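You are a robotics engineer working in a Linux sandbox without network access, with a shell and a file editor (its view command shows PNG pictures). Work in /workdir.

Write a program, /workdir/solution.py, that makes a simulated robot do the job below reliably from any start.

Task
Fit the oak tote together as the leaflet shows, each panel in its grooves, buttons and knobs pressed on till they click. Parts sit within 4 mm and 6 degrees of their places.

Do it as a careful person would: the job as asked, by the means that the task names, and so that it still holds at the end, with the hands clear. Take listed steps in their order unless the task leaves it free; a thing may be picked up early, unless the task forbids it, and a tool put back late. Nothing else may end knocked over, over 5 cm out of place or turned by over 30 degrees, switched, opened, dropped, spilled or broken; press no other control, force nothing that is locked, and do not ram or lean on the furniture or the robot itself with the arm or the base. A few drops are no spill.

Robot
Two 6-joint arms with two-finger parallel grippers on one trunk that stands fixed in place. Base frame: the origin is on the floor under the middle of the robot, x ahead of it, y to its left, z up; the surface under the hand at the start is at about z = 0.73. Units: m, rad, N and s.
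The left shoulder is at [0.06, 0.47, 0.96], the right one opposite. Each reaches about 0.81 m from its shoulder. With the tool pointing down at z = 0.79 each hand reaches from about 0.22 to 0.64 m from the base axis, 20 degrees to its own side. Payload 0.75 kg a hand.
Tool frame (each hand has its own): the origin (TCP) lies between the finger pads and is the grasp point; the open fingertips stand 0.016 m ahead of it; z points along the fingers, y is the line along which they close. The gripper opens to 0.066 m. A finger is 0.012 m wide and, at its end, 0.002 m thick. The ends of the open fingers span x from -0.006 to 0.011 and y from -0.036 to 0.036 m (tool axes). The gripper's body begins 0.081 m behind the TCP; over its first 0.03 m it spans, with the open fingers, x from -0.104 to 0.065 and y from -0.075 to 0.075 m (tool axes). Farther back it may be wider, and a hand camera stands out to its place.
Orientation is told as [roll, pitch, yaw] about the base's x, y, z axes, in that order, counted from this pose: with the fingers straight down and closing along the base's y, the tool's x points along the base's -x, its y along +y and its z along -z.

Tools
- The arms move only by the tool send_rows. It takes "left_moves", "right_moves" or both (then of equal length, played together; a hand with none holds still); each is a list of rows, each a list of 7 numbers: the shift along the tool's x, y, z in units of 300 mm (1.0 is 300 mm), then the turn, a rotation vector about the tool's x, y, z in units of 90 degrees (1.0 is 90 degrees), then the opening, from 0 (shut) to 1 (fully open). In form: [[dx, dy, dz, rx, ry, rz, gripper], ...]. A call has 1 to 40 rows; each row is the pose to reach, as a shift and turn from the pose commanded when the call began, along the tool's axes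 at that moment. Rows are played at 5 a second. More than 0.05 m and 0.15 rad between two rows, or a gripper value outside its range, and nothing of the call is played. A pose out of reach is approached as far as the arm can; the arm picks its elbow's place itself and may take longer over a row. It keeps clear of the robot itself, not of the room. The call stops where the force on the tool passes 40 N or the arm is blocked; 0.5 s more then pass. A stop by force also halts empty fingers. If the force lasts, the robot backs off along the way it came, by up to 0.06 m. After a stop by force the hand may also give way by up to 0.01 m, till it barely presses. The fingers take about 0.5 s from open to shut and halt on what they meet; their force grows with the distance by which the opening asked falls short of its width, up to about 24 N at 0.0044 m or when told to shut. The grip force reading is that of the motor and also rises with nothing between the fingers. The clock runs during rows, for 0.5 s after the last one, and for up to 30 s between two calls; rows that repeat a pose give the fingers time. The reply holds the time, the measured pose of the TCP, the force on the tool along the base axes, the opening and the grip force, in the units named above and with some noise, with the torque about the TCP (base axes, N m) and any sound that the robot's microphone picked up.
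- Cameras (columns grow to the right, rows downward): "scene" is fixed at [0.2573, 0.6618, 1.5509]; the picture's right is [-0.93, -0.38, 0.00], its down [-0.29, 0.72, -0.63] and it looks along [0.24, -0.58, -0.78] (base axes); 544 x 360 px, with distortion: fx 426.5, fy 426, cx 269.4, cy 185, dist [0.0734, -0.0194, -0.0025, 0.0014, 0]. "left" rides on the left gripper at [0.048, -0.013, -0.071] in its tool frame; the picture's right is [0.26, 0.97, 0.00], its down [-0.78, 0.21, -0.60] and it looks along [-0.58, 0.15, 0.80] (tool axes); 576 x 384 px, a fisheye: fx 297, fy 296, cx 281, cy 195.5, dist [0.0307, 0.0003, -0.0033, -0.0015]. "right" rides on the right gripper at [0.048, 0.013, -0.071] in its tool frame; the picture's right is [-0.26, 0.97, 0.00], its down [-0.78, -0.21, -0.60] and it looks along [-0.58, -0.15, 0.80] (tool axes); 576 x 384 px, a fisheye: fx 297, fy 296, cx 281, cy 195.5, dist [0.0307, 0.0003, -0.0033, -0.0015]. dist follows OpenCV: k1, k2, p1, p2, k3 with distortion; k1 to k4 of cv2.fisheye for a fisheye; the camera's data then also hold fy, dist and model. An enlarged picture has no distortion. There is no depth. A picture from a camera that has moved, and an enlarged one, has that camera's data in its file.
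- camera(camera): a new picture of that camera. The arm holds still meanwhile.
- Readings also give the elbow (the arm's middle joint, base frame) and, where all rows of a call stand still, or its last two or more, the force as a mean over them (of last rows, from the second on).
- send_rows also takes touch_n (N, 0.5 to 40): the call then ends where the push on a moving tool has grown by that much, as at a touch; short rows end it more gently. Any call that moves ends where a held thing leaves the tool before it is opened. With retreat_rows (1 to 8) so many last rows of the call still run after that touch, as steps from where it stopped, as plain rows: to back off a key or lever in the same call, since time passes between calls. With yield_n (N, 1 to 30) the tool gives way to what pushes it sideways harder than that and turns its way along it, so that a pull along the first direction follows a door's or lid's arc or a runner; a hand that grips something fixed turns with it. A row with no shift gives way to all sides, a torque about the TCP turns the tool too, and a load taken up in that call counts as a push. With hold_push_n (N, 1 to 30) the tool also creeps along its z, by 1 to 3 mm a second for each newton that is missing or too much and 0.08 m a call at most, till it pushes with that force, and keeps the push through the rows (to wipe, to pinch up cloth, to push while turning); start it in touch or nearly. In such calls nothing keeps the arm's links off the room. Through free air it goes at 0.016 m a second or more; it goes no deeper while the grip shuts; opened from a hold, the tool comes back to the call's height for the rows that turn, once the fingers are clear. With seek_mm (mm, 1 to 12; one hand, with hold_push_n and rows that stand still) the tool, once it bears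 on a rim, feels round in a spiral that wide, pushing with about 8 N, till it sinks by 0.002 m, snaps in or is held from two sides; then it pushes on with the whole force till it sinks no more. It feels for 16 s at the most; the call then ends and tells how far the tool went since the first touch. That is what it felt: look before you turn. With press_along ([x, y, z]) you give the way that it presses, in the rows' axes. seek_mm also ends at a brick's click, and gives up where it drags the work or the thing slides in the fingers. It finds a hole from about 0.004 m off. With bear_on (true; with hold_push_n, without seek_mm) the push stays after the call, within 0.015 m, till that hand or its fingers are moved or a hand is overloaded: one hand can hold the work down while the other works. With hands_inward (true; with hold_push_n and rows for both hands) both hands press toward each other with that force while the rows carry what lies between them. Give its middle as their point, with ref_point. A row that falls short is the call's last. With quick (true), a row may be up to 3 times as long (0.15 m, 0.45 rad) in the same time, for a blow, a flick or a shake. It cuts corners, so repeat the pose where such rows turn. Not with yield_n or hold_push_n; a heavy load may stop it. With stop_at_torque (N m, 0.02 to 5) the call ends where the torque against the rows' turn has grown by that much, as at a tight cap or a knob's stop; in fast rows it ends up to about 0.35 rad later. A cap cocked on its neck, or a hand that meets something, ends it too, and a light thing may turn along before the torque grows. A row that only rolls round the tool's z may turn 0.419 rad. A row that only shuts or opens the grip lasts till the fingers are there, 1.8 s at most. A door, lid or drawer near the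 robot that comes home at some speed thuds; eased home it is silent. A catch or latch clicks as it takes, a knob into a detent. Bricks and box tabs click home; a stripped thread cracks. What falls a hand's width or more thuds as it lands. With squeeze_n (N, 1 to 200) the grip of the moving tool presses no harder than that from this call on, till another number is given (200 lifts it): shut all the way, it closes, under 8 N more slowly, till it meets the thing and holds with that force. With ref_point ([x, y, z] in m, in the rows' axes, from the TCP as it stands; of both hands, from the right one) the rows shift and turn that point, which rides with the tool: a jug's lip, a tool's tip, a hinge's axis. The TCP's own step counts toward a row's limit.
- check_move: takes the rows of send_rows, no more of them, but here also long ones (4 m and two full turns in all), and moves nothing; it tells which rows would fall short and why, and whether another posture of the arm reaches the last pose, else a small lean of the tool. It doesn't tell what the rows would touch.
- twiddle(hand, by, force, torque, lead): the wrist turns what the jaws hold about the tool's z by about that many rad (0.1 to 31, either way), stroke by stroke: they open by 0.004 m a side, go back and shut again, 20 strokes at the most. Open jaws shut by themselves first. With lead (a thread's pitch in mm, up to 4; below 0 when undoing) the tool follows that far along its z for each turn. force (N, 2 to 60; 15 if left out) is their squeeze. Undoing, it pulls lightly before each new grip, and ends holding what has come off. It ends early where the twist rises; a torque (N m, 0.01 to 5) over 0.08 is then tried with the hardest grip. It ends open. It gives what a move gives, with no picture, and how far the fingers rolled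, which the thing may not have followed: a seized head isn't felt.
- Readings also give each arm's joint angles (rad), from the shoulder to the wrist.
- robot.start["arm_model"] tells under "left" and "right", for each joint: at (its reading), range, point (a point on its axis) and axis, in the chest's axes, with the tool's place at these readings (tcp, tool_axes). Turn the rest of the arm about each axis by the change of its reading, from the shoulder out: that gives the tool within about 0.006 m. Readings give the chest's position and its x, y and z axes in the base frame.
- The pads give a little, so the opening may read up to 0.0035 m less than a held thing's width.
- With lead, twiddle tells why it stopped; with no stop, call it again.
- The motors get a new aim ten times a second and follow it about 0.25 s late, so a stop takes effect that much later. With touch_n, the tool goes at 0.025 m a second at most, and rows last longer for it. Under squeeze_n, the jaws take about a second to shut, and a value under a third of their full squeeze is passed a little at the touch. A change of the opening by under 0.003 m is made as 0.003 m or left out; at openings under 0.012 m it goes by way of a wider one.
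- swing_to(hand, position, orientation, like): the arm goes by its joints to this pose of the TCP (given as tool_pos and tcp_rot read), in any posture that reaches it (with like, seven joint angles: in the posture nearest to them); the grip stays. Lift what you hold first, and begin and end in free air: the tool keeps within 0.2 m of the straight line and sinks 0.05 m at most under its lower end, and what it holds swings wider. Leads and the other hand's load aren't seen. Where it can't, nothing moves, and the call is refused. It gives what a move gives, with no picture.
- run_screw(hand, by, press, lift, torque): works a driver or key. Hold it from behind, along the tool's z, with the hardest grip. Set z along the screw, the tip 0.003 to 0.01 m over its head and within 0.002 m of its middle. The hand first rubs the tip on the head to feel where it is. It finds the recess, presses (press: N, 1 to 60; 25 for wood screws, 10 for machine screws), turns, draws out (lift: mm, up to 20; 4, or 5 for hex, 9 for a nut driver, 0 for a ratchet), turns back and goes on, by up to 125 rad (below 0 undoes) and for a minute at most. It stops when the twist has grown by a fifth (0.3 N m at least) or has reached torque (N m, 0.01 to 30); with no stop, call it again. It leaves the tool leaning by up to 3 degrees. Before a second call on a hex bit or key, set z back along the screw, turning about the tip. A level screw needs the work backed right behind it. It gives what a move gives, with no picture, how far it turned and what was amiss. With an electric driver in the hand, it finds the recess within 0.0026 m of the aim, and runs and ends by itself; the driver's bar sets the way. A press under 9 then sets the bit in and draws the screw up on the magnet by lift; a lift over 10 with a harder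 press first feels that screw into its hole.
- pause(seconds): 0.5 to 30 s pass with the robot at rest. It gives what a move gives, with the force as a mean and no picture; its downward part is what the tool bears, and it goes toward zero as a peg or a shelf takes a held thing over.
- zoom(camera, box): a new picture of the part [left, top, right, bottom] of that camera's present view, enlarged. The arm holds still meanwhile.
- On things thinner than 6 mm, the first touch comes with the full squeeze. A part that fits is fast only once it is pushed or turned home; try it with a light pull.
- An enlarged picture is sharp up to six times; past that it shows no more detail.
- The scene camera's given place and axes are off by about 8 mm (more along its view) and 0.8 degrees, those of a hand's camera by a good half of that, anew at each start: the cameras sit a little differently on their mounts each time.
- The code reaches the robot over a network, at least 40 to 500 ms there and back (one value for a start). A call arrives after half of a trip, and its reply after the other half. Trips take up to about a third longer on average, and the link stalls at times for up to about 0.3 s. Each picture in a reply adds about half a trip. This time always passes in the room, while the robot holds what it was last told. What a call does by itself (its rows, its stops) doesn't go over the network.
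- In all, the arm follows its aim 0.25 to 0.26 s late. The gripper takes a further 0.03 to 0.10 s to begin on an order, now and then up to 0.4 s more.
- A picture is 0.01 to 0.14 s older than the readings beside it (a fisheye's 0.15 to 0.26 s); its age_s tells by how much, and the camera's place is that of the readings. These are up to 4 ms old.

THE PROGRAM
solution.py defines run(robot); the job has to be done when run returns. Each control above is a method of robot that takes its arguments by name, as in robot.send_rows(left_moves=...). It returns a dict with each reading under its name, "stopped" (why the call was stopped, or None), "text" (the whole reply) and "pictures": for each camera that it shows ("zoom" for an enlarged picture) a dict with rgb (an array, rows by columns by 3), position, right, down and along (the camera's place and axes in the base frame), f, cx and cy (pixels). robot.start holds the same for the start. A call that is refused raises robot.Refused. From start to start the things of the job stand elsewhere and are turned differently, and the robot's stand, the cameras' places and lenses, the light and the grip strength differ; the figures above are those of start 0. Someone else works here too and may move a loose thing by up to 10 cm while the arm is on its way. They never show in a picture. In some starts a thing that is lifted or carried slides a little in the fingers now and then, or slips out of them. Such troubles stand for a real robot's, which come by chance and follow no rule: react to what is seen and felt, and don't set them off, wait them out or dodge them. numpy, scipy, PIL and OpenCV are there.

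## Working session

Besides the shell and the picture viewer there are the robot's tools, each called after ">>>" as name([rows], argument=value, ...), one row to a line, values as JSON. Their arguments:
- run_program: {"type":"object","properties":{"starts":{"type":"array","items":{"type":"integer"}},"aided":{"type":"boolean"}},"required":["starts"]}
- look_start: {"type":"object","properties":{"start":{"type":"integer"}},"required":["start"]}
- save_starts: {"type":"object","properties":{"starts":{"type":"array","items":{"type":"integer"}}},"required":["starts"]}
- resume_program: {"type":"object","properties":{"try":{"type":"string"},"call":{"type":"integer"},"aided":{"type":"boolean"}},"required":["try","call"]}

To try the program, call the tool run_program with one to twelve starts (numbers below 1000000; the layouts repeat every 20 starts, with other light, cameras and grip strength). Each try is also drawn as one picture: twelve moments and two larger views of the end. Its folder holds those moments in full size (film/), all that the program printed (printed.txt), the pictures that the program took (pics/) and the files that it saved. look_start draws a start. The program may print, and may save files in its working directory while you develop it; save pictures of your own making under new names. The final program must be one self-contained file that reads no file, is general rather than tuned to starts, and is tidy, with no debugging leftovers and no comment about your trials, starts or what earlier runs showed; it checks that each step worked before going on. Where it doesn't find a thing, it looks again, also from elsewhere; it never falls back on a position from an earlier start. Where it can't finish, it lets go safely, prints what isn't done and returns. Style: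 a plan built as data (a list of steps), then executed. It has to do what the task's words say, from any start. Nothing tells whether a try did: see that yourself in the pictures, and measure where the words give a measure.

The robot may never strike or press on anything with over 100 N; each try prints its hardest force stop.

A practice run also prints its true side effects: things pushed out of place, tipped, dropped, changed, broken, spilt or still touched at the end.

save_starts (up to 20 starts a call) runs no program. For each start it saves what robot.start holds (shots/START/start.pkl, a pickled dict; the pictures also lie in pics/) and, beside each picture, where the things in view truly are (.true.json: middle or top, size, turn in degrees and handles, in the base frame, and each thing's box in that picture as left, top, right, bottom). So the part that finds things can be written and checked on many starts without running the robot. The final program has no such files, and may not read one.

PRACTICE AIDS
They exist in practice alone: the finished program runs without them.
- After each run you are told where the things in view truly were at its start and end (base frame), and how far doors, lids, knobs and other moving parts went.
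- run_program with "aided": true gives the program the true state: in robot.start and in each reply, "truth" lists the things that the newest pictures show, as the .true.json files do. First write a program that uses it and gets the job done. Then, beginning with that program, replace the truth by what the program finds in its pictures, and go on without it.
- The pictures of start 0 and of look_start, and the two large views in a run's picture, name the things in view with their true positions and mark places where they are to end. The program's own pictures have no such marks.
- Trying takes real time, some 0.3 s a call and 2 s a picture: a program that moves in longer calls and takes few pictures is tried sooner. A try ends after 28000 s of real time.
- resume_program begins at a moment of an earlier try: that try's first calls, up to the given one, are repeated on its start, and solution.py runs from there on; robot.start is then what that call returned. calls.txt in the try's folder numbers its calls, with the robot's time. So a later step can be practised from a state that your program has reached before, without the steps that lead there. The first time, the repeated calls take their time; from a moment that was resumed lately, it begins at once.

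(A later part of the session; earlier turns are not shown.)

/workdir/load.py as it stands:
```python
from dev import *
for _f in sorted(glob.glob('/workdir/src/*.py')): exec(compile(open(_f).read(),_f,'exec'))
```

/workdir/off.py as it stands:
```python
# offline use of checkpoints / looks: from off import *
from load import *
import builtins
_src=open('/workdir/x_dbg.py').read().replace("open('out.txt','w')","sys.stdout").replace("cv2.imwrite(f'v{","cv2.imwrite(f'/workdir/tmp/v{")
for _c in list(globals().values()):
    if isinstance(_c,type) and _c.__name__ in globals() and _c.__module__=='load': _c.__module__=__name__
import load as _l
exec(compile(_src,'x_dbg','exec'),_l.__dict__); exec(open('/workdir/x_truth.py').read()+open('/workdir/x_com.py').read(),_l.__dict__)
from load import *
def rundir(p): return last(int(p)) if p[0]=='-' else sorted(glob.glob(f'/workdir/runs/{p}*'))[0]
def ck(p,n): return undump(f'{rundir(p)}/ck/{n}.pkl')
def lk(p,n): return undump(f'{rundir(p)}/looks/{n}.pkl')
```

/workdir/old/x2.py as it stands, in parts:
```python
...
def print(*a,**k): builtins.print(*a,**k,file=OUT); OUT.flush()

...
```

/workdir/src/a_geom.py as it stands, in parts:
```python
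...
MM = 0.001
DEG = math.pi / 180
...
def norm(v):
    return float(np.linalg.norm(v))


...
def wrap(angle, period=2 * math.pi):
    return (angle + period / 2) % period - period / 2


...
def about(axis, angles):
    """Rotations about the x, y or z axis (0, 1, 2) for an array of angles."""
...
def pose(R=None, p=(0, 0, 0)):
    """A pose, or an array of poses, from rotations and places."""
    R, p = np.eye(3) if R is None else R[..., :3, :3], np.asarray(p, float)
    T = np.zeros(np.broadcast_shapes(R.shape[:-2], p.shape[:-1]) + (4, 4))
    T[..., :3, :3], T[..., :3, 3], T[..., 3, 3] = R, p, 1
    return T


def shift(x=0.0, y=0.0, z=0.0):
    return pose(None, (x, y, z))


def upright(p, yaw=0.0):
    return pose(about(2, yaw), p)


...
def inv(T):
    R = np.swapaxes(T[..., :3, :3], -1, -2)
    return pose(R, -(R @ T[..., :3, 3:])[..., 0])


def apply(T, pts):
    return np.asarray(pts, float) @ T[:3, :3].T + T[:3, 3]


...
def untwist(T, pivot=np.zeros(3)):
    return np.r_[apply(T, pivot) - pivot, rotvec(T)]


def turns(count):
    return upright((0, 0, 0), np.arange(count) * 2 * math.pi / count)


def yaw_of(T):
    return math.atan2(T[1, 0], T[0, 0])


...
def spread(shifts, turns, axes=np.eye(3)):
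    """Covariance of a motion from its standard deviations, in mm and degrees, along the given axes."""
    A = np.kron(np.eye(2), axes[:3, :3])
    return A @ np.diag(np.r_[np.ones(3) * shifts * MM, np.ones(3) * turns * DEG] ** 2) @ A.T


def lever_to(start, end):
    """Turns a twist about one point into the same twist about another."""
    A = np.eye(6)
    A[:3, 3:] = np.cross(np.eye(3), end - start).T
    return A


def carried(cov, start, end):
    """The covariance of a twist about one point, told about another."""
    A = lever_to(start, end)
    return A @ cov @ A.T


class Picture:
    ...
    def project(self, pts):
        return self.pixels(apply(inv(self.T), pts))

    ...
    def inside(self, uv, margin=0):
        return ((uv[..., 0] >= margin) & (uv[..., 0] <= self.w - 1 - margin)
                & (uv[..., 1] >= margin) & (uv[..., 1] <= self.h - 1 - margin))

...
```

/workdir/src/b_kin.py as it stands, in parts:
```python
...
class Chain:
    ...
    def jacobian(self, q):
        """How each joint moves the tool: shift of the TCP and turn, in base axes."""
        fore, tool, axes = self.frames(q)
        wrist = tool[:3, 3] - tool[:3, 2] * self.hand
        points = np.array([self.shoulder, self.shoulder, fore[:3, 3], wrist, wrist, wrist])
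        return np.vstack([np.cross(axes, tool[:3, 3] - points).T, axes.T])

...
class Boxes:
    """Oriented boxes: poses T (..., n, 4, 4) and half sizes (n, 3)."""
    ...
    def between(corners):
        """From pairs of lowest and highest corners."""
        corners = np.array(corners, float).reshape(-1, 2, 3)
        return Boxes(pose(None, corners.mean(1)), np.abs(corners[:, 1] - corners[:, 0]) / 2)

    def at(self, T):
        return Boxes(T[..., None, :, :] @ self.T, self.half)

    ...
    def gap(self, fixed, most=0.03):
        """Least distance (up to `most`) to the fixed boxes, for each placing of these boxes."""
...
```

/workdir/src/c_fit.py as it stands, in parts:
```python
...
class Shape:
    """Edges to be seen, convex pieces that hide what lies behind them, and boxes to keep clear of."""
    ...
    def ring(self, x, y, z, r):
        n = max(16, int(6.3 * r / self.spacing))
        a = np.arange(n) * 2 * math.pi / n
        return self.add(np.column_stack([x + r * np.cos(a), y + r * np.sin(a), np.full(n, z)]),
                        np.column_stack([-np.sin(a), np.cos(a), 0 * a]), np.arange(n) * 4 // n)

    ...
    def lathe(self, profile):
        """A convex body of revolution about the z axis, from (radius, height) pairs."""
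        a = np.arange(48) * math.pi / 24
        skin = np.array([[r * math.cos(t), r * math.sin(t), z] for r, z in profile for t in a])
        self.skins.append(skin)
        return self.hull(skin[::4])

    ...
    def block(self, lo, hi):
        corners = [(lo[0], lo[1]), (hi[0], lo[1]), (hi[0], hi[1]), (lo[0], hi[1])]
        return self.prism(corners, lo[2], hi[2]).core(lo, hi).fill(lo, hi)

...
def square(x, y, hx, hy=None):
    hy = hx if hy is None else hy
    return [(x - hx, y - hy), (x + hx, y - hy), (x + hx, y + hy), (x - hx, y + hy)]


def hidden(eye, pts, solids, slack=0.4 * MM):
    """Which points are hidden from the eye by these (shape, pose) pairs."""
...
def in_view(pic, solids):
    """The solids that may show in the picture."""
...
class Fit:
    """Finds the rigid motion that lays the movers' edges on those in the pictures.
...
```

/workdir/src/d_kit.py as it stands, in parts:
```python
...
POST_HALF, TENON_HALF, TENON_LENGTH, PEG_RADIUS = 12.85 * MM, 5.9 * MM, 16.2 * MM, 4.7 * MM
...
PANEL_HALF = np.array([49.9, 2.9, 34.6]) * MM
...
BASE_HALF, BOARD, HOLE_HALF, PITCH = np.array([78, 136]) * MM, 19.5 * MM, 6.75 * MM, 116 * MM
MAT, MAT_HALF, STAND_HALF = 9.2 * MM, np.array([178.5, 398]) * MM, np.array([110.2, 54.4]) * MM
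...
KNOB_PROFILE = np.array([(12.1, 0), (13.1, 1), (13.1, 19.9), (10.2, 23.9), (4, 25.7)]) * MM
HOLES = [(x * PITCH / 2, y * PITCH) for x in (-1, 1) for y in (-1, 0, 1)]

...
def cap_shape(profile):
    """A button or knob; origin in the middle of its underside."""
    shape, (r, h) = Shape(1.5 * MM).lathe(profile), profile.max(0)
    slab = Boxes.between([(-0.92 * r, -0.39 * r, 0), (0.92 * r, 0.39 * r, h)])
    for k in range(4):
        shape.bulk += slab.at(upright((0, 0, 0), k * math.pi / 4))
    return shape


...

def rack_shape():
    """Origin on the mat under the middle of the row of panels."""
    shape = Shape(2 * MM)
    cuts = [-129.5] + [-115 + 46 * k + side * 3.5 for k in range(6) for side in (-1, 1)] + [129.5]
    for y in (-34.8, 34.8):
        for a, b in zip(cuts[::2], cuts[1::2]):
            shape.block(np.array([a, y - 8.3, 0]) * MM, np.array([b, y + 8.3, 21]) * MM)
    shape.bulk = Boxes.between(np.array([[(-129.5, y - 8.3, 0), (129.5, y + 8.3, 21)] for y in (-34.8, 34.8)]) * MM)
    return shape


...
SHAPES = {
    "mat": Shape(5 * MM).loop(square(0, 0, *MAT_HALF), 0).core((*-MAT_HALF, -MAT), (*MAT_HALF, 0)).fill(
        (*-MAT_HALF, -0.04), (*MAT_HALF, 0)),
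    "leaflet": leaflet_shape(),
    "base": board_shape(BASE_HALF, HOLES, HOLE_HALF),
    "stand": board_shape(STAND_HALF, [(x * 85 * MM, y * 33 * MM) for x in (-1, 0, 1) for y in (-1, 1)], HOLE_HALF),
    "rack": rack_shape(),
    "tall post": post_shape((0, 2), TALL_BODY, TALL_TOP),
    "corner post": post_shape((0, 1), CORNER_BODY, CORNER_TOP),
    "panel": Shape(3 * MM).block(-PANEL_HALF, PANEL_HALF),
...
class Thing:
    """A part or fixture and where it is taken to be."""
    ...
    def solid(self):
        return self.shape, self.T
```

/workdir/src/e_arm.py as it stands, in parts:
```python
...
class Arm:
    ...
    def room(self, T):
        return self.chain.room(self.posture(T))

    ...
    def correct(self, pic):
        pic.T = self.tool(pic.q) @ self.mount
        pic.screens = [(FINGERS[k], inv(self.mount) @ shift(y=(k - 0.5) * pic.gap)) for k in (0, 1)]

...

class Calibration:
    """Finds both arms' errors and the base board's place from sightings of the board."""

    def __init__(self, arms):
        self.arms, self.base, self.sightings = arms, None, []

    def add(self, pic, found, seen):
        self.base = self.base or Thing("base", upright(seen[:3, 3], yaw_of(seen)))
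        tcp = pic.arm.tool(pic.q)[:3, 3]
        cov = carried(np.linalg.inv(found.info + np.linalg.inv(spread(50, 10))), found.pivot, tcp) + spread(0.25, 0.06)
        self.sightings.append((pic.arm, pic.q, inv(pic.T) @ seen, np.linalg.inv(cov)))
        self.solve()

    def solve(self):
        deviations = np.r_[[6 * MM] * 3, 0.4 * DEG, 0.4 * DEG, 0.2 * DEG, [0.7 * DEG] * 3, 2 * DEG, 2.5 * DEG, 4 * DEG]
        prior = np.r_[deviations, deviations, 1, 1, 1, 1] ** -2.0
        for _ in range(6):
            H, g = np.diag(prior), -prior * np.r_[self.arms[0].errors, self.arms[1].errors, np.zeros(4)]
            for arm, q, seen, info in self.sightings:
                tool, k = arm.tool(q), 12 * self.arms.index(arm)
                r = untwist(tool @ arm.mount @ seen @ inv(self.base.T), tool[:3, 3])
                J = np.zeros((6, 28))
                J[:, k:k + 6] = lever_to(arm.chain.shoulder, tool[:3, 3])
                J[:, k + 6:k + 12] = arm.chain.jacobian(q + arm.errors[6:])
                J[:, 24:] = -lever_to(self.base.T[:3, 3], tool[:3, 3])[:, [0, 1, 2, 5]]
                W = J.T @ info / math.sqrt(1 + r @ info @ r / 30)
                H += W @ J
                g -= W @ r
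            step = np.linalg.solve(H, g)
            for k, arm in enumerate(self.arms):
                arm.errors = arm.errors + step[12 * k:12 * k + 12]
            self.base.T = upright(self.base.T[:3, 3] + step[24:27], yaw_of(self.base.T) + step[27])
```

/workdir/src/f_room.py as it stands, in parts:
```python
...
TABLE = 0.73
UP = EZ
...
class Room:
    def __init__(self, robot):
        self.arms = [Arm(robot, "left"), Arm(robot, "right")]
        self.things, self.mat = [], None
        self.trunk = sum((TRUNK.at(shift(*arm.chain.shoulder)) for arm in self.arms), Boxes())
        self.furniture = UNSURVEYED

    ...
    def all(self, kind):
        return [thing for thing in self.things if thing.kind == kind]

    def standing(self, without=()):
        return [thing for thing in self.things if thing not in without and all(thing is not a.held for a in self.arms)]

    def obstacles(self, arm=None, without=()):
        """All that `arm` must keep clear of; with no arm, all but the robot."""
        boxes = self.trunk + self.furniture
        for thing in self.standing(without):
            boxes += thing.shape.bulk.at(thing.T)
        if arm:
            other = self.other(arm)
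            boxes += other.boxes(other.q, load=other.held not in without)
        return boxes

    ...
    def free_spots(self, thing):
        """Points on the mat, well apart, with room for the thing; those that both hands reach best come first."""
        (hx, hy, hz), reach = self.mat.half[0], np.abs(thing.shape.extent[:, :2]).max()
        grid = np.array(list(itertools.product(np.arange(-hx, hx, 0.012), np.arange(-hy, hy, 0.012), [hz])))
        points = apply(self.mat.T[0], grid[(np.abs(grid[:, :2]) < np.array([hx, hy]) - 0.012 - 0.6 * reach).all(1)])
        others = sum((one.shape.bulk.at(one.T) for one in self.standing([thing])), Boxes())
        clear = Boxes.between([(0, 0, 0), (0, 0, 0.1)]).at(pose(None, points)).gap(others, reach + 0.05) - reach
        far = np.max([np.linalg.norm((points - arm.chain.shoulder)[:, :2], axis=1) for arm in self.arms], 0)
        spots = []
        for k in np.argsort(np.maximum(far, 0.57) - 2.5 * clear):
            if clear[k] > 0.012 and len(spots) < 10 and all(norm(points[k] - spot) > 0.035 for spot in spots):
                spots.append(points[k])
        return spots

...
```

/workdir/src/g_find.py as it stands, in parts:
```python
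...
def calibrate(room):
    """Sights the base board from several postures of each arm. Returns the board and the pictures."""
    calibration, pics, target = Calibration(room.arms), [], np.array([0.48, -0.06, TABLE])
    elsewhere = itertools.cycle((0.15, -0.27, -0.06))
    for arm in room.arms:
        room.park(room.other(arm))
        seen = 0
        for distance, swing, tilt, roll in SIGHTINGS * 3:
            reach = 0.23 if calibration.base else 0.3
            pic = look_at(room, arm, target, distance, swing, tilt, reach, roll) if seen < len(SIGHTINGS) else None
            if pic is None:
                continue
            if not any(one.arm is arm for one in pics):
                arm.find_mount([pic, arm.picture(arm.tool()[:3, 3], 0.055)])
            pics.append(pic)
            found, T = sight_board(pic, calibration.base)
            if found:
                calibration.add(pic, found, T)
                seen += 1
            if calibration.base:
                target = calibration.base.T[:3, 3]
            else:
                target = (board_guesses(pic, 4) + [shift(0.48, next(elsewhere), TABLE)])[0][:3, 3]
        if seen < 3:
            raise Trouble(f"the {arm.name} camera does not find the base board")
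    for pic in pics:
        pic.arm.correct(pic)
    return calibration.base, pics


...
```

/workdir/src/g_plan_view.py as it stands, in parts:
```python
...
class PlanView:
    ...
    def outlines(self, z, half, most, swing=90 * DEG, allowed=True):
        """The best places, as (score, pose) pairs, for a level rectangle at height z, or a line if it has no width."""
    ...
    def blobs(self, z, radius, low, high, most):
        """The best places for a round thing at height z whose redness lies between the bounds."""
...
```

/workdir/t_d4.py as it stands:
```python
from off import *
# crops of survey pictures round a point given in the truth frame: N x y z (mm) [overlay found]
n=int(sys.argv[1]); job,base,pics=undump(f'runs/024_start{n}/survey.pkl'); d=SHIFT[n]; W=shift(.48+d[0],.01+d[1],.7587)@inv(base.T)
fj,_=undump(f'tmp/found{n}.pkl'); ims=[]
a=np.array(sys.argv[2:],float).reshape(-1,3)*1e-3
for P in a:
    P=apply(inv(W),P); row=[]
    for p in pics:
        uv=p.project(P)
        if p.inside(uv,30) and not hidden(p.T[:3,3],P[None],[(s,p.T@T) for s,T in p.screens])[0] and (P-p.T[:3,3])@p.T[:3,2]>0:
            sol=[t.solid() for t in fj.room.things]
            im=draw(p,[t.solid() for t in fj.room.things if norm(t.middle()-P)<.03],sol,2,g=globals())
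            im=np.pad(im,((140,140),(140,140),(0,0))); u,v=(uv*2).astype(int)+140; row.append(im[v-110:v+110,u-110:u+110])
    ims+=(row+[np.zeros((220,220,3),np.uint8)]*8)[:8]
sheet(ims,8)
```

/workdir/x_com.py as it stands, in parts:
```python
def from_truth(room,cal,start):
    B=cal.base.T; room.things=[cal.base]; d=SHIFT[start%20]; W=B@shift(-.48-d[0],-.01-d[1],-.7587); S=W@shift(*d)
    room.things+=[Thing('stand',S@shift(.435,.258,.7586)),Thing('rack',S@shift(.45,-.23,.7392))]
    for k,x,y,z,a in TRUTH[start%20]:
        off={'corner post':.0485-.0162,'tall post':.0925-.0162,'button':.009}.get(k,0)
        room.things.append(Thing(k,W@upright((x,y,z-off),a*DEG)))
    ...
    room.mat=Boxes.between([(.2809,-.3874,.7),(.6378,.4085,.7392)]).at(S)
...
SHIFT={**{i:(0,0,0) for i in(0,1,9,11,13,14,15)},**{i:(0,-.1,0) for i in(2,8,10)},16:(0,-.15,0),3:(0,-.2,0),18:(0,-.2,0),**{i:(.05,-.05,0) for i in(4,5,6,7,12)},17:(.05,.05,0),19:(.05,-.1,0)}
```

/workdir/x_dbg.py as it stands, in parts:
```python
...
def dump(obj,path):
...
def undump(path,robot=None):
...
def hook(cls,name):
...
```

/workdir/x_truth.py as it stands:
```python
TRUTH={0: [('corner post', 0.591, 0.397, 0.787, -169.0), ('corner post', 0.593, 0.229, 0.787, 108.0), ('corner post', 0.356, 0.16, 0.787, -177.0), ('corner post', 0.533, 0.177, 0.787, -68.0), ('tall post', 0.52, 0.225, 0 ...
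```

View /workdir/tmp/a.png

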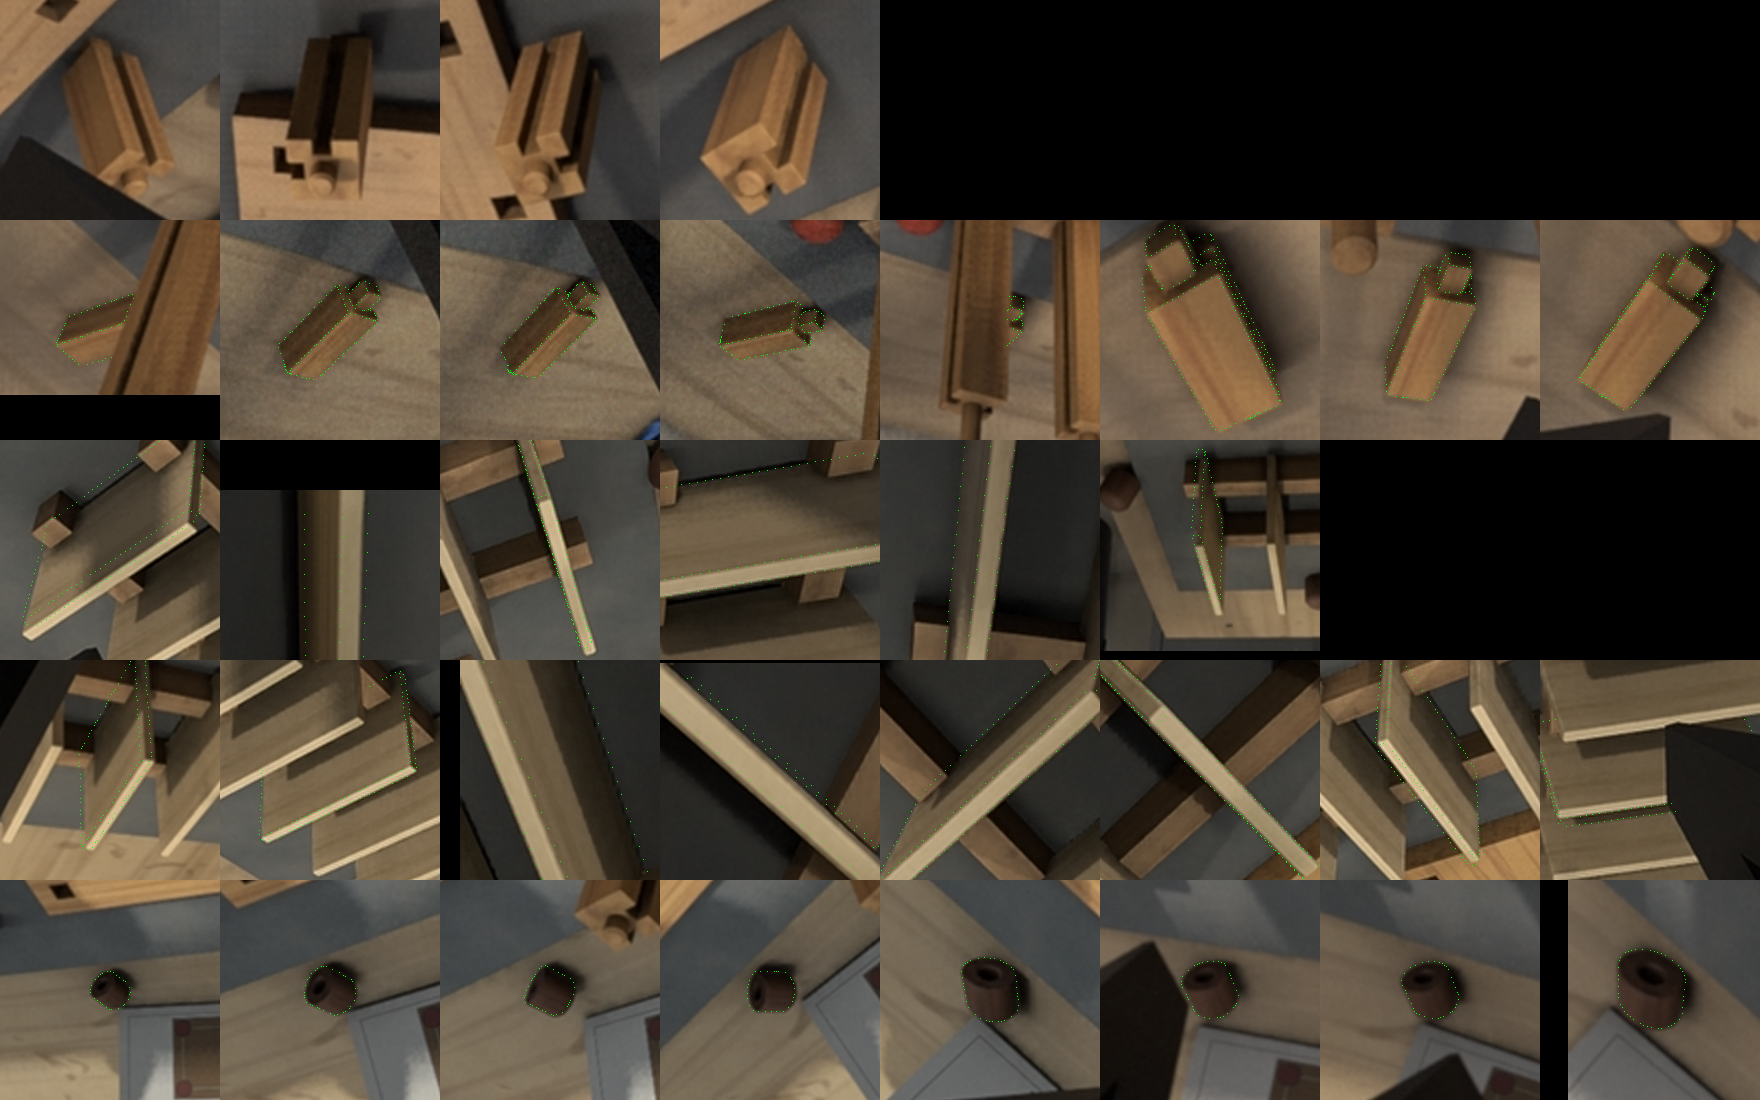

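```bash
cd /workdir && python - <<'E'
p='src/e_arm.py'; s=open(p).read()
s=s[:s.index("class Calibration:")]+'''class Calibration:
    """Finds both arms' errors from sightings of level landmarks on the mat, and the landmarks' places with them."""

    def __init__(self, arms):
        self.arms, self.landmarks, self.sightings = arms, [], []

    def add(self, pic, landmark, found, seen):
        if landmark not in self.landmarks:
            self.landmarks.append(landmark)
        tcp = pic.arm.tool(pic.q)[:3, 3]
        cov = carried(np.linalg.inv(found.info + np.linalg.inv(spread(50, 10))), found.pivot, tcp) + spread(0.25, 0.06)
        self.sightings.append((pic.arm, pic.q, landmark, inv(pic.T) @ seen, np.linalg.inv(cov)))

    def solve(self):
        """The unknowns are each arm's footing and joint offsets, the mat's height and each landmark's place on it."""
        deviations = np.r_[[6 * MM] * 3, 0.4 * DEG, 0.4 * DEG, 0.2 * DEG, [0.7 * DEG] * 3, 2 * DEG, 2.5 * DEG, 4 * DEG]
        free = np.ones(1 + 3 * len(self.landmarks))
        prior = np.r_[deviations, deviations, free] ** -2.0
        for _ in range(6):
            H, g = np.diag(prior), -prior * np.r_[self.arms[0].errors, self.arms[1].errors, 0 * free]
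            for arm, q, landmark, seen, info in self.sightings:
                tool, k, n = arm.tool(q), 12 * self.arms.index(arm), 25 + 3 * self.landmarks.index(landmark)
                r = untwist(tool @ arm.mount @ seen @ inv(landmark.T), tool[:3, 3])
                J = np.zeros((6, len(prior)))
                J[:, k:k + 6] = lever_to(arm.chain.shoulder, tool[:3, 3])
                J[:, k + 6:k + 12] = arm.chain.jacobian(q + arm.errors[6:])
                J[:, [n, n + 1, 24, n + 2]] = -lever_to(landmark.T[:3, 3], tool[:3, 3])[:, [0, 1, 2, 5]]
                W = J.T @ info / (1 + r @ info @ r / 30)
                H += W @ J
                g -= W @ r
            step = np.linalg.solve(H, g)
            for k, arm in enumerate(self.arms):
                arm.errors = arm.errors + step[12 * k:12 * k + 12]
            for landmark, (x, y, yaw) in zip(self.landmarks, step[25:].reshape(-1, 3)):
                landmark.T = upright(landmark.T[:3, 3] + (x, y, step[24]), yaw_of(landmark.T) + yaw)
'''
s=s.replace("W = J.T @ info / (1 + r @ info @ r / 30)","W = J.T @ info / math.sqrt(1 + r @ info @ r / 30)")
open(p,'w').write(s)

p='src/d_kit.py'; s=open(p).read()
s=s.replace('''def rack_shape():
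    """Origin on the mat under the middle of the row of panels."""
    shape = Shape(2 * MM)
''','''def rack_shape(filled):
    """Origin on the mat under the middle of the row of panels."""
    shape, half = Shape(2 * MM), PANEL_HALF[[1, 0, 2]]
    for slot in SLOTS if filled else ():
        shape.block(slot[:3, 3] - half, slot[:3, 3] + half)
''')
s=s.replace('''"rack": rack_shape(),''','''"rack": rack_shape(False),
    "full rack": rack_shape(True),''')
s=s.replace('''HOLES = [(x''','''SLOTS = [upright(np.array([46 * k - 115, 0, 39.3]) * MM, math.pi / 2) for k in range(6)]
HOLES = [(x''')
open(p,'w').write(s)
E
cat > src/g_search.py <<'E'


# --------------------------------------------------------------------------------------
# Telling what stands where
# --------------------------------------------------------------------------------------
LYING, ON_EDGE, LEVEL = about(1, math.pi / 2), about(0, math.pi / 2), np.eye(3)
ANY_LEVEL = (MAT, 0, MAT + BOARD / 2, MAT + BOARD)
RESTS = {   # how a kind of part may rest, and the heights above the table of what may bear it
    "panel": [(LEVEL, (MAT + 4.7 * MM,))],
    "tall post": [(LEVEL, (MAT + BOARD - TENON_LENGTH,)), (LYING, ANY_LEVEL)],
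    "corner post": [(LEVEL, (MAT, 0)), (LYING, ANY_LEVEL)],
    "bar": [(LEVEL, (MAT, 0)), (ON_EDGE, (MAT, 0)), (LEVEL, ANY_LEVEL[2:])],
}
TINTS = {"button": (0.42, 9), "knob": (0.1, 0.42)}
CAP_TURNS = ([LEVEL, about(0, math.pi)] + [about(2, k * math.pi / 3) @ about(1, 27 * DEG) for k in range(6)]
             + [about(2, k * math.pi / 6) @ LYING for k in range(12)])
TWINS = {"corner post": turns(4), "tall post": turns(4)[:2]}   # turns that leave the outline as it is
HOLDERS = {"tall post": "stand", "panel": "rack"}
SURE, LIKELY = 0.44, 0.37   # how well the pictures must show a part


class Search:
    """Finds things in pictures from many sides, within a window of the table."""

    def __init__(self, room, pics, lowest, highest):
        self.room, self.pics, self.view = room, pics, PlanView(pics, lowest, highest)

    def weigh(self, kind, T, cov, guesses=30, count=6):
        """Fits a thing near pose T to the pictures that show it best; gives the share of edges found, and the pose."""
        thing = Thing(kind, T)
        solids = [one.solid() for one in self.room.standing()]
        points, worth = apply(T, thing.shape.extent[::1 + len(thing.shape.extent) // 16]), []
        for pic in self.pics:
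            eye, screens = pic.T[:3, 3], [(shape, pic.T @ S) for shape, S in pic.screens]
            shown = pic.inside(pic.project(points), 5) & ((points - eye) @ pic.T[:3, 2] > 0)
            shown = shown & ~hidden(eye, points, screens + in_view(pic, solids), 2 * MM) if shown.any() else shown
            worth.append(shown.mean() ** 2 * pic.f[0] / norm(thing.middle() - eye))
        pics = [self.pics[k] for k in np.argsort(worth)[::-1][:count] if worth[k] > 0.15 * max(worth)]
        found = Fit(pics, [thing.solid()], solids, thing.middle(), cov, guesses, 90)
        return found.score * min(1.0, 0.4 + 0.2 * len(pics)), found.motion @ T

    def best(self, kind, poses, cov, **options):
        return max((self.weigh(kind, T, cov, **options) for T in poses), key=first)

    def fixture(self, kind, poses):
        """The level thing that fits the pictures best near one of the poses."""
        _, T = self.best(kind, poses, spread((2, 2, 0.5), (0.1, 0.1, 0.7)), count=12)
        return Thing(kind, upright((*T[:2, 3], poses[0][2, 3]), yaw_of(T)))

    def board(self, kind, z, half):
        return self.fixture(kind, [T for _, T in self.view.outlines(z, half, 2)])

    def rack(self, z):
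        """The rack with its panels, from the row that their upper edges form."""
        tops = [T for _, T in self.view.outlines(z + SLOTS[0][2, 3] + PANEL_HALF[2], PANEL_HALF[:2], 9)]
        poses = [upright((*T[:2, 3], z), yaw_of(T) - math.pi / 2) @ shift(x=-slot[0, 3]) for T in tops[:4] for slot in SLOTS]
        misses = [sum(min(0.015, *(norm((T @ slot - top)[:2, 3]) for top in tops)) for slot in SLOTS) for T in poses]
        return self.fixture("full rack", [poses[k] for k in np.argsort(misses)[:3]])

    def leaflet(self, beyond):
        _, foot = self.view.outlines(self.room.table, (0, 0.21), 1, 20 * DEG, self.view.xy[..., 0] > beyond)[0]
        poses = [foot @ pose(about(1, 30 * DEG), (0, y, 4 * MM)) for y in np.linspace(-0.15, 0.15, 11)]
        return Thing("leaflet", self.best("leaflet", poses, spread((3, 12, 3), (0.3, 3, 0.7), foot), count=14)[1])

    def cap_poses(self, kind, place):
        """The ways in which a button or knob can rest at a place: flat, on its side, or tipped over an edge."""
        extent, poses = SHAPES[kind].extent, []
        supports = {self.room.support(place + (x, y, 0)) for x, y in square(0, 0, 7 * MM)}
        for R, support in itertools.product(CAP_TURNS, supports):
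            middle = R[:, 2] * extent[:, 2].max() / 2
            poses.append(pose(R, (*(place - middle)[:2], support - (extent @ R[2]).min())))
        return poses

    def guesses(self, kind):
        """Batches of places, each with how plain it is, the poses that the part may have there and their covariance."""
        shape, table = SHAPES[kind], self.room.table
        if kind in TINTS:
            radius, _, height = shape.extent.max(0)
            for support in (MAT, MAT + BOARD):
                yield [(share, self.cap_poses(kind, T[:3, 3]), spread((2.5, 2.5, 1), 7))
                       for share, T in self.view.blobs(table + support + height / 2, radius, *TINTS[kind], 20) if share > 0.2]
        for R, supports in RESTS.get(kind, ()):
            body = shape.cores.reshape(-1, 3)
            body = (body[body[:, 2] >= 0] if kind in TWINS else body) @ R.T
            half, top = np.ptp(body, axis=0)[:2] / 2, np.r_[(body.min(0) + body.max(0))[:2] / 2, body[:, 2].max()]
            ways = [pose(about(2, yaw) @ about(1, pitch * DEG)) @ pose(R, -top)
                    for yaw, pitch in (itertools.product((0, math.pi), (0, -13, 13)) if R is LYING else [(0, 0)])]
            tilt = 5 if R is LYING or kind == "bar" else 0.7
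            for support in supports:
                places = self.view.outlines(table + support + top[2] - (shape.extent @ R[2]).min(), half, 60)
                yield [(share, [T @ way for way in ways], spread((2, 2, 0.8 + 0.6 * tilt), (tilt, tilt, 0.06 / max(half))))
                       for share, T in places]

    def free(self, kind, T):
        """Whether a part could be there without sinking into anything but its own holder."""
        holders = self.room.all(HOLDERS.get(kind)) if T[2, 2] > 0.95 else []
        return SHAPES[kind].bulk.at(T).gap(self.room.obstacles(without=holders)) > -4.5 * MM

    def find(self, kind, count):
        """Adds the parts of a kind that it finds to the room, looking on till it is sure of so many."""
        found, parts = [], []
        for batch in self.guesses(kind):
            batch = ((share, [T for T in poses if self.free(kind, T)], cov) for share, poses, cov in batch)
            for share, poses, cov in itertools.islice((guess for guess in batch if guess[1]), count - len(parts) + 4):
                score, T = self.best(kind, poses, cov)
                if score > 0.25:
                    score, T = self.best(kind, T @ TWINS.get(kind, turns(1)), cov / 4, guesses=10, count=8)
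                    found.append((math.sqrt(score * share), T))
            parts += self.admit(kind, found, SURE, len(found))
            if len(parts) >= count:
                break
        return parts + self.admit(kind, found, LIKELY, count - len(parts))

    def admit(self, kind, found, least, most):
        parts = []
        for score, T in sorted(found, key=first, reverse=True):
            if score > least and len(parts) < most and self.free(kind, T):
                parts.append(Thing(kind, T))
                self.room.things.append(parts[-1])
        return parts


def survey(room, calibration, pics):
    """Finds the fixtures, calibrates the arms anew on them, and finds the parts. Gives the base board."""
    base = calibration.landmarks[0]
    window = base.T[:3, 3] - (0.27, 0.5, 0), base.T[:3, 3] + (0.33, 0.52, 0)
    search, top = Search(room, pics, *window), base.T[2, 3]
    mat, stand, rack = search.board("mat", top - BOARD, MAT_HALF), search.board("stand", top, STAND_HALF), search.rack(top - BOARD)
    for doubt in (spread(3, 0.6), spread(1, 0.25)):
        calibration.sightings = []
        for pic, landmark in itertools.product(pics, (base, stand, rack, mat)):
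            solids = [one.solid() for one in (base, stand, rack) if one is not landmark]
            found = Fit([pic], [landmark.solid()], solids, pic.T[:3, 3] + 0.3 * pic.T[:3, 2], doubt)
            if found.score > 0.45 and found.support > 8:
                calibration.add(pic, landmark, found, found.motion @ landmark.T)
        calibration.solve()
        for pic in pics:
            pic.arm.correct(pic)
    search = Search(room, pics, *window)
    room.mat, room.table = mat, mat.T[2, 3] - MAT
    leaflet = search.leaflet(base.T[0, 3] + 0.18)
    room.furniture = (Boxes.between([(0.2, -1, 0), (1.2, 1, room.table)]) + mat.shape.bulk.at(mat.T)
                      + leaflet.shape.bulk.at(leaflet.T))
    room.things = [base, stand, Thing("rack", rack.T)] + [Thing("panel", rack.T @ slot) for slot in SLOTS]
    for kind, count in (("tall post", 2), ("button", 4), ("knob", 2), ("bar", 1), ("corner post", 4)):
        search.find(kind, count)
    return base
E
python - <<'E'
p='/workdir/src/f_room.py'; s=open(p).read()
s=s.replace('''        self.things, self.mat = [], None
''','''        self.things, self.mat, self.table = [], None, TABLE
''')
s=s.replace('''    def obstacles(self''','''    def support(self, point):
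        """The height of the board, mat or table under a point."""
        for board in self.all("base") + self.all("stand") + [self.mat]:
            if (np.abs(apply(inv(board.T), point)[:2]) < board.shape.extent.max(0)[:2]).all():
                return board.T[2, 3]
        return self.table

    def obstacles(self''')
s=s.replace('''        (hx, hy, hz), reach = self.mat.half[0], np.abs(thing.shape.extent[:, :2]).max()
        grid = np.array(list(itertools.product(np.arange(-hx, hx, 0.012), np.arange(-hy, hy, 0.012), [hz])))
        points = apply(self.mat.T[0], grid[(np.abs(grid[:, :2]) < np.array([hx, hy]) - 0.012 - 0.6 * reach).all(1)])
''','''        reach = np.abs(thing.shape.extent[:, :2]).max()
        hx, hy = MAT_HALF - 0.012 - 0.6 * reach
        points = apply(self.mat.T, list(itertools.product(np.arange(-hx, hx, 0.012), np.arange(-hy, hy, 0.012), [0])))
''')
open(p,'w').write(s)
p='/workdir/src/g_find.py'; s=open(p).read()
s=s.replace('''Returns the board and the pictures."""
    calibration, pics, target = Calibration(room.arms), [], np.array([0.48, -0.06, TABLE])''','''Gives the calibration and the pictures."""
    calibration, base, pics, target = Calibration(room.arms), None, [], np.array([0.48, -0.06, TABLE])''')
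s=s.replace('''                calibration.add(pic, found, T)
''','''                base = base or Thing("base", upright(T[:3, 3], yaw_of(T)))
                calibration.add(pic, base, found, T)
                calibration.solve()
''').replace("return calibration.base, pics","return calibration, pics").replace("calibration.base","base")
open(p,'w').write(s)
E
cat > t_d3.py <<'E'
from off import *
import time, load
np.set_printoptions(precision=0,suppress=True)
LOG=[]
@hook(Search,'admit')
def _(old,s,kind,found,*a):
    LOG[:]=found; return old(s,kind,found,*a)
@hook(Calibration,'solve')
def _(old,s):
    old(s); r=[]
    for arm,q,L,seen,info in s.sightings:
        tool=arm.tool(q); e=untwist(tool@arm.mount@seen@inv(L.T),tool[:3,3]); r.append(e@info@e)
    print('  cal',[sum(x[2] is L for x in s.sightings) for L in s.landmarks],np.percentile(r,[50,90,100]),f'{time.time()-t:.0f}s')
@hook(Search,'find')
def _(old,S,kind,count):
    old(S,kind,count); out=[]; W=shift(.48+d[0],.01+d[1],.7587)@inv(base.T)
    if kind=='tall post': print('  panels',np.array([min(norm(apply(W,p.middle())-x[1:4]) for x in TRUTH[n])*1e3 for p in room.all('panel')]))
    for s,T in sorted(LOG,key=first,reverse=True)[:count+2]:
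        th=Thing(kind,W@T); p=th.middle(); used=any(T is x.T for x in room.things)
        e=min([(norm(p-x[1:4]),x[4]) for x in TRUTH[n] if x[0]==kind],default=(1,0))
        tilt=math.acos(np.clip(T[2,2],-1,1))/DEG
        out.append(f"{'+' if used else '-'}{s*100:.0f}"+(f"(e{e[0]*1e3:.0f}" if e[0]<.014 else f"({p*1e3}")+(f" t{tilt:.0f}" if tilt>3 else '')+(f" y{wrap(yaw_of(T)-e[1]*DEG)/DEG:.0f}" if kind=='corner post' and e[0]<.014 and used and tilt<9 else '')+")")
    print(f'  {kind:11s}',*out,f'{time.time()-t:.0f}s')
for n in map(int,sys.argv[1:]):
    job,base,pics=undump(f'runs/024_start{n}/survey.pkl'); d=SHIFT[n]; room=job.room; room.table=TABLE; t=time.time(); print(n)
    cal=Calibration(room.arms); cal.landmarks=[base]
    survey(room,cal,pics); job.tote={'base':base}; job.floor=base.T[2,3]
    dump((job,base),f'tmp/found{n}.pkl')
E
export OMP_NUM_THREADS=1 OPENBLAS_NUM_THREADS=1; (python t_d3.py 1 2 3 7 10 > tmp/o1.txt 2>&1 &  python t_d3.py 11 12 14 16 19 > tmp/o2.txt 2>&1; wait); cat tmp/o1.txt tmp/o2.txt | sed 's/\. */ /g; s/\[//g; s/\]//g'
```

```text
1
  cal 23, 22, 23, 13  6 14 34  9s
  cal 23, 22, 22, 12  4 10 22  10s
  panels 1 1 1 1 1 1 
  tall post   +46(e1) +44(e0) 13s
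  button      +74(310 158 747  t4) +73(e0) +71(e1) +67(e2) 18s
  knob        +70( 527 -387 752 ) +68( 292 -260 752 ) 21s
  bar         +61(e0) 22s
  corner post +50(e1 y-1) +49(e1 y-0) +45(e0 y-1) +44(e1 t77) 29s
2
  cal 23, 22, 26, 13  5 17 66  9s
  cal 23, 23, 26, 11  3 11 26  11s
  panels 1 1 1 1 1 1 
  tall post   +53(e0) +49(e1) 15s
  button      +82(354 14 748 ) +77(e0) +76(e1) +76(e0) 19s
  knob        +66( 402 -489 752 ) +57( 298 -489 752 ) 22s
  bar         +52(e0) 23s
  corner post +58(e1 y0) +57(e1 y-1) +55(e1 y-1) +50(e1 t78) 31s
3
  cal 24, 14, 23, 22  4 17 42  9s
  cal 24, 12, 23, 22  2 12 26  11s
  panels 1 1 1 1 1 1 
  tall post   +54(e0) +51(e0) 15s
  button      +77(e0 t28) +75(e1) +73(e1) +70(392 227 739 ) 18s
  knob        +69( 307 -239 752 ) +68( 284 -348 752 ) 21s
  bar         +53(e1 t90) -33(255 -46 742  t93) -32(262 -65 755  t88) 26s
  corner post +60(e1 y0) +59(e1 t90) +57(e0 y-0) +55(e1 y-1) 32s
7
  cal 23, 14, 22, 25  6 25 58  9s
  cal 23, 13, 22, 24  4 12 35  10s
  panels 1 1 1 1 1 1 
  tall post   +50(e1) +49(e1) 14s
  button      +75(e1) +69(313 266 739  t4) +67(e1) +64(e1 t4) 18s
  knob        +67( 548 -422 751 ) +62( 313 -162 743  t3) 21s
  bar         +59(e0) 22s
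  corner post +52(e2 t90) +51(e1 y-0) +50(e1 y-1) +46(e0 y0) -43(e2 t90) 31s
10
  cal 23, 21, 11, 21  5 19 87  8s
  cal 23, 21, 11, 21  3 12 36  9s
  panels 1 1 1 1 1 1 
  tall post   +49(e1) +48(e0) 13s
  button      +77(e0) +75(506 308 748  t3) +71(e1) +67(e1 t22) 16s
  knob        +74( 519 -463 751 ) +53( 609 -332 751 ) 18s
  bar         +63(e1) 20s
  corner post +56(e1 y0) +54(e1 y-1) +50(e1 t90) +50(e1 y-1) -39(e1 t90) 27s
11
  cal 22, 22, 27, 11  6 14 41  8s
  cal 22, 22, 27, 11  4 12 35  10s
  panels 1 1 1 1 1 1 
  tall post   +47(e0) +46(e0) 13s
  button      +79(609 210 748 ) +79(e0) +64(e1 t4) +64(e1 t35) 17s
  knob        +71( 348 -147 752 ) +66( 352 -386 752 ) 21s
  bar         +53(e1 t90) -44(e1 t90) 26s
  corner post +59(e1 y-0) +54(e1 y-0) +52(e1 y-0) +50(e1 y-0) 29s
12
  cal 23, 15, 21, 19  4 16 51  8s
  cal 23, 14, 20, 19  3 12 37  9s
  panels 1 1 1 1 1 1 
  tall post   +50(e0) +50(e0) 13s
  button      +72(e1 t18) +71(e1 t4) +71(317 163 743  t17) +47(e1) 16s
  knob        +70( 414 -163 752 ) +70( 719 -178 744  t91) 20s
  bar         +64(e1) 21s
  corner post +53(e0 t90) +51(e1 t97) +51(e1 y0) +46(e0 y1) 26s
14
  cal 22, 22, 25, 12  7 19 40  9s
  cal 22, 22, 25, 11  6 13 35  11s
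  panels 1 1 1 1 1 1 
  tall post   +52(e0) +52(e0) 15s
  button      +83(e0) +78(587 235 747 ) +71(e1) +67(e1) 19s
  knob        +75(594 -87 752  t3) +63( 401 -316 751  t4) 22s
  bar         +60(e0) 24s
  corner post +62(e1 y-0) +55(e1 y-0) +54(e0 y-0) +45(e1 t90) -40(e1 t90) 32s
16
  cal 23, 22, 11, 23  5 19 94  8s
  cal 23, 22, 11, 22  4 12 16  10s
  panels 1 1 1 1 1 1 
  tall post   +54(e0) +50(e0) 14s
  button      +74(603 27 748 ) +73(e1) +67(e2 t25) +63(e1 t3) 17s
  knob        +73( 620 -321 751 ) +70( 494 -496 752 ) 20s
  bar         +63(e0) 22s
  corner post +58(e1 t90) +56(e1 y-0) +47(e0 y0) 33s
19
  cal 23, 15, 21, 23  5 19 78  8s
  cal 23, 14, 21, 23  4 12 23  9s
  panels 1 1 1 1 1 1 
  tall post   +54(e0) +52(e0) 12s
  button      +78(e1) +77(566 318 746  t28) +75(e1 t22) +69(e1) 15s
  knob        +67( 457 -469 752  t3) +60( 317 -312 744  t154) 17s
  bar         +52(e1 t16) 18s
  corner post +55(e1 y-1) +51(e1 y-1) +49(e1 y-1) +49(e1 y0) 20s
```

```bash
cd /workdir && export OMP_NUM_THREADS=1 OPENBLAS_NUM_THREADS=1; python -c "
from off import *
print([t for t in TRUTH[16] if t[0]=='corner post'])"; python t_d4.py 19 317 -312 744; cp tmp/a.png tmp/c.png;  python t_d4.py 16 $(python -c "
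from off import *
t=[t for t in TRUTH[16] if t[0]=='corner post' and .755<t[3]<.78][0]; print(*np.array(t[1:4])*1e3)"); python -c "
import cv2,numpy as np
cv2.imwrite('tmp/a.png',np.vstack([cv2.imread(f'tmp/{x}.png') for x in 'ca']))"
```

```text
[('corner post', 0.551, 0.249, 0.787, 60.0), ('corner post', 0.453, 0.234, 0.752, -179.0), ('corner post', 0.288, 0.181, 0.787, 74.0), ('corner post', 0.446, 0.009, 0.767, 90.0)]
```

View /workdir/tmp/a.png

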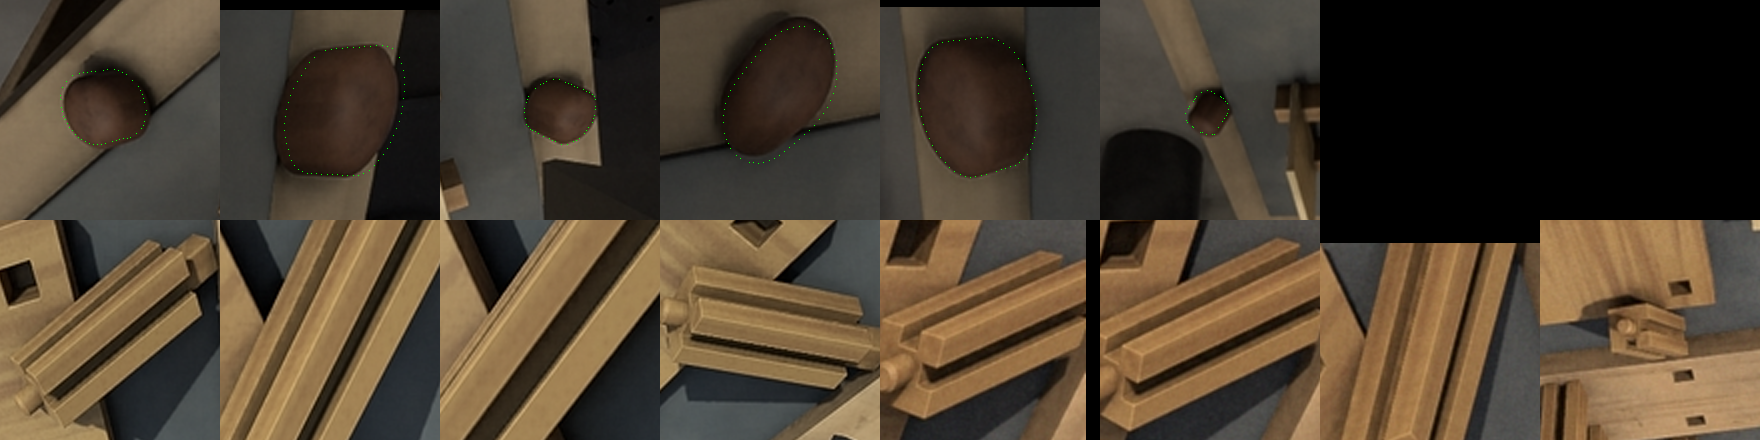

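```bash
cd /workdir && python - <<'E'
p='src/g_search.py'; s=open(p).read()
a=s.index("ANY_LEVEL ="); b=s.index("TINTS =")
s=s[:a]+'''STILL = [LEVEL]
FALLEN = [about(2, yaw) @ about(1, pitch * DEG) for yaw in (0, math.pi) for pitch in (0, -12, 12)]
LEANING = [about(2, yaw) @ about(1, pitch * DEG) @ about(0, roll * DEG)
           for yaw in (0, math.pi) for pitch in (0, -13, 13, -26, 26) for roll in (0, 45)]
PROPPED = (MAT + 14 * MM, MAT + 7 * MM, MAT + 21 * MM)
RESTS = {   # how a kind of part may rest, the heights above the table of what may bear it, and how it may lean there
    "panel": [(LEVEL, (MAT + 4.7 * MM,), STILL)],
    "tall post": [(LEVEL, (MAT + BOARD - TENON_LENGTH,), STILL), (LYING, (MAT, 0), FALLEN), (LYING, PROPPED, LEANING)],
    "corner post": [(LEVEL, (MAT, 0), STILL), (LYING, (MAT, 0), FALLEN), (LYING, PROPPED, LEANING)],
    "bar": [(LEVEL, (MAT, 0), STILL), (ON_EDGE, (MAT, 0), STILL), (LEVEL, PROPPED, LEANING[:10]),
            (ON_EDGE, PROPPED, LEANING[:10:2])],
}
'''+s[b:]
s=s.replace("for R, supports in RESTS","for R, supports, leans in RESTS")
a=s.index("            ways = [pose(about(2, yaw)"); b=s.index("            for support in supports:")
s=s[:a]+'''            ways = [pose(lean @ R, -UP * np.ptp(body[:, 2]) / 2) @ shift(*-R.T @ middle) for lean in leans]
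            tilt = 0.7 if leans is STILL and kind != "bar" else 5
'''+s[b:]
s=s.replace('''half, top = np.ptp(body, axis=0)[:2] / 2, np.r_[(body.min(0) + body.max(0))[:2] / 2, body[:, 2].max()]''','''half, middle = np.ptp(body, axis=0)[:2] / 2, (body.min(0) + body.max(0)) / 2''')
s=s.replace("table + support + top[2] - (shape","table + support + body[:, 2].max() - (shape")
s=s.replace("def free(self, kind, T):","def free(self, kind, T, slack=4.5 * MM):").replace("> -4.5 * MM","> -slack")
s=s.replace("[T for T in poses if self.free(kind, T)]","[T for T in poses if self.free(kind, T, 5.5 * MM if kind == \"panel\" else 9 * MM)]")
open(p,'w').write(s)
p='src/d_kit.py'; s=open(p).read()
s=s.replace("Shape(1.5 * MM).lathe(profile), profile.max(0)","Shape(1.5 * MM).lathe(profile).ring(0, 0, 0, CAP_HOLE), profile.max(0)")
s=s.replace("SLOTS = [","CAP_HOLE = 5.5 * MM\nSLOTS = [",1)
open(p,'w').write(s)
E
export OMP_NUM_THREADS=1 OPENBLAS_NUM_THREADS=1; (python t_d3.py 16 12 > tmp/o1.txt 2>&1 &  python t_d3.py 19 14 > tmp/o2.txt 2>&1; wait); cat tmp/o1.txt tmp/o2.txt | sed 's/\. */ /g; s/\[//g; s/\]//g' | grep -v "cal\|panels\|tall";  python t_d4.py 19 317 -312 744; cp tmp/a.png tmp/c.png;  python t_d4.py 16 446 9 767; cp tmp/a.png tmp/b.png; python t_d4.py 12 719 -179 743;  python -c "
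import cv2,numpy as np
cv2.imwrite('tmp/a.png',np.vstack([cv2.imread(f'tmp/{x}.png') for x in 'cba']))"
```

```text
16
  button      +74(603 27 748 ) +73(e1) +67(e2 t25) +63(e1 t3) 18s
  knob        +73( 620 -321 751 ) +70( 494 -496 752 ) 22s
  bar         +63(e0) 23s
  corner post +58(e1 t90) +56(e1 y-0) +47(e0 y0) +44(e0 t63) 36s
12
  button      +72(e1 t18) +71(e1 t4) +71(317 163 743  t17) +47(e1) 18s
  knob        +70( 414 -163 752 ) +67( 719 -178 744  t95) 22s
  bar         +64(e1) 23s
  corner post +53(e0 t90) +52(e1 t97) +51(e1 y0) +46(e0 y1) 30s
19
  button      +78(e1) +77(566 318 746  t28) +75(e1 t22) +69(e1) 17s
  knob        +67( 457 -469 752  t3) +61( 316 -313 748  t23) 19s
  bar         +52(e1 t16) 20s
  corner post +55(e1 y-1) +51(e1 y-1) +49(e1 y-1) +49(e1 y0) 22s
14
  button      +83(e0) +78(587 235 747 ) +71(e1) +67(e1) 18s
  knob        +75(594 -87 752  t3) +63( 401 -316 751  t4) 23s
  bar         +60(e0) 25s
  corner post +62(e1 y-0) +55(e1 y-0) +54(e0 y-0) +46(e1 t90) 34s
```

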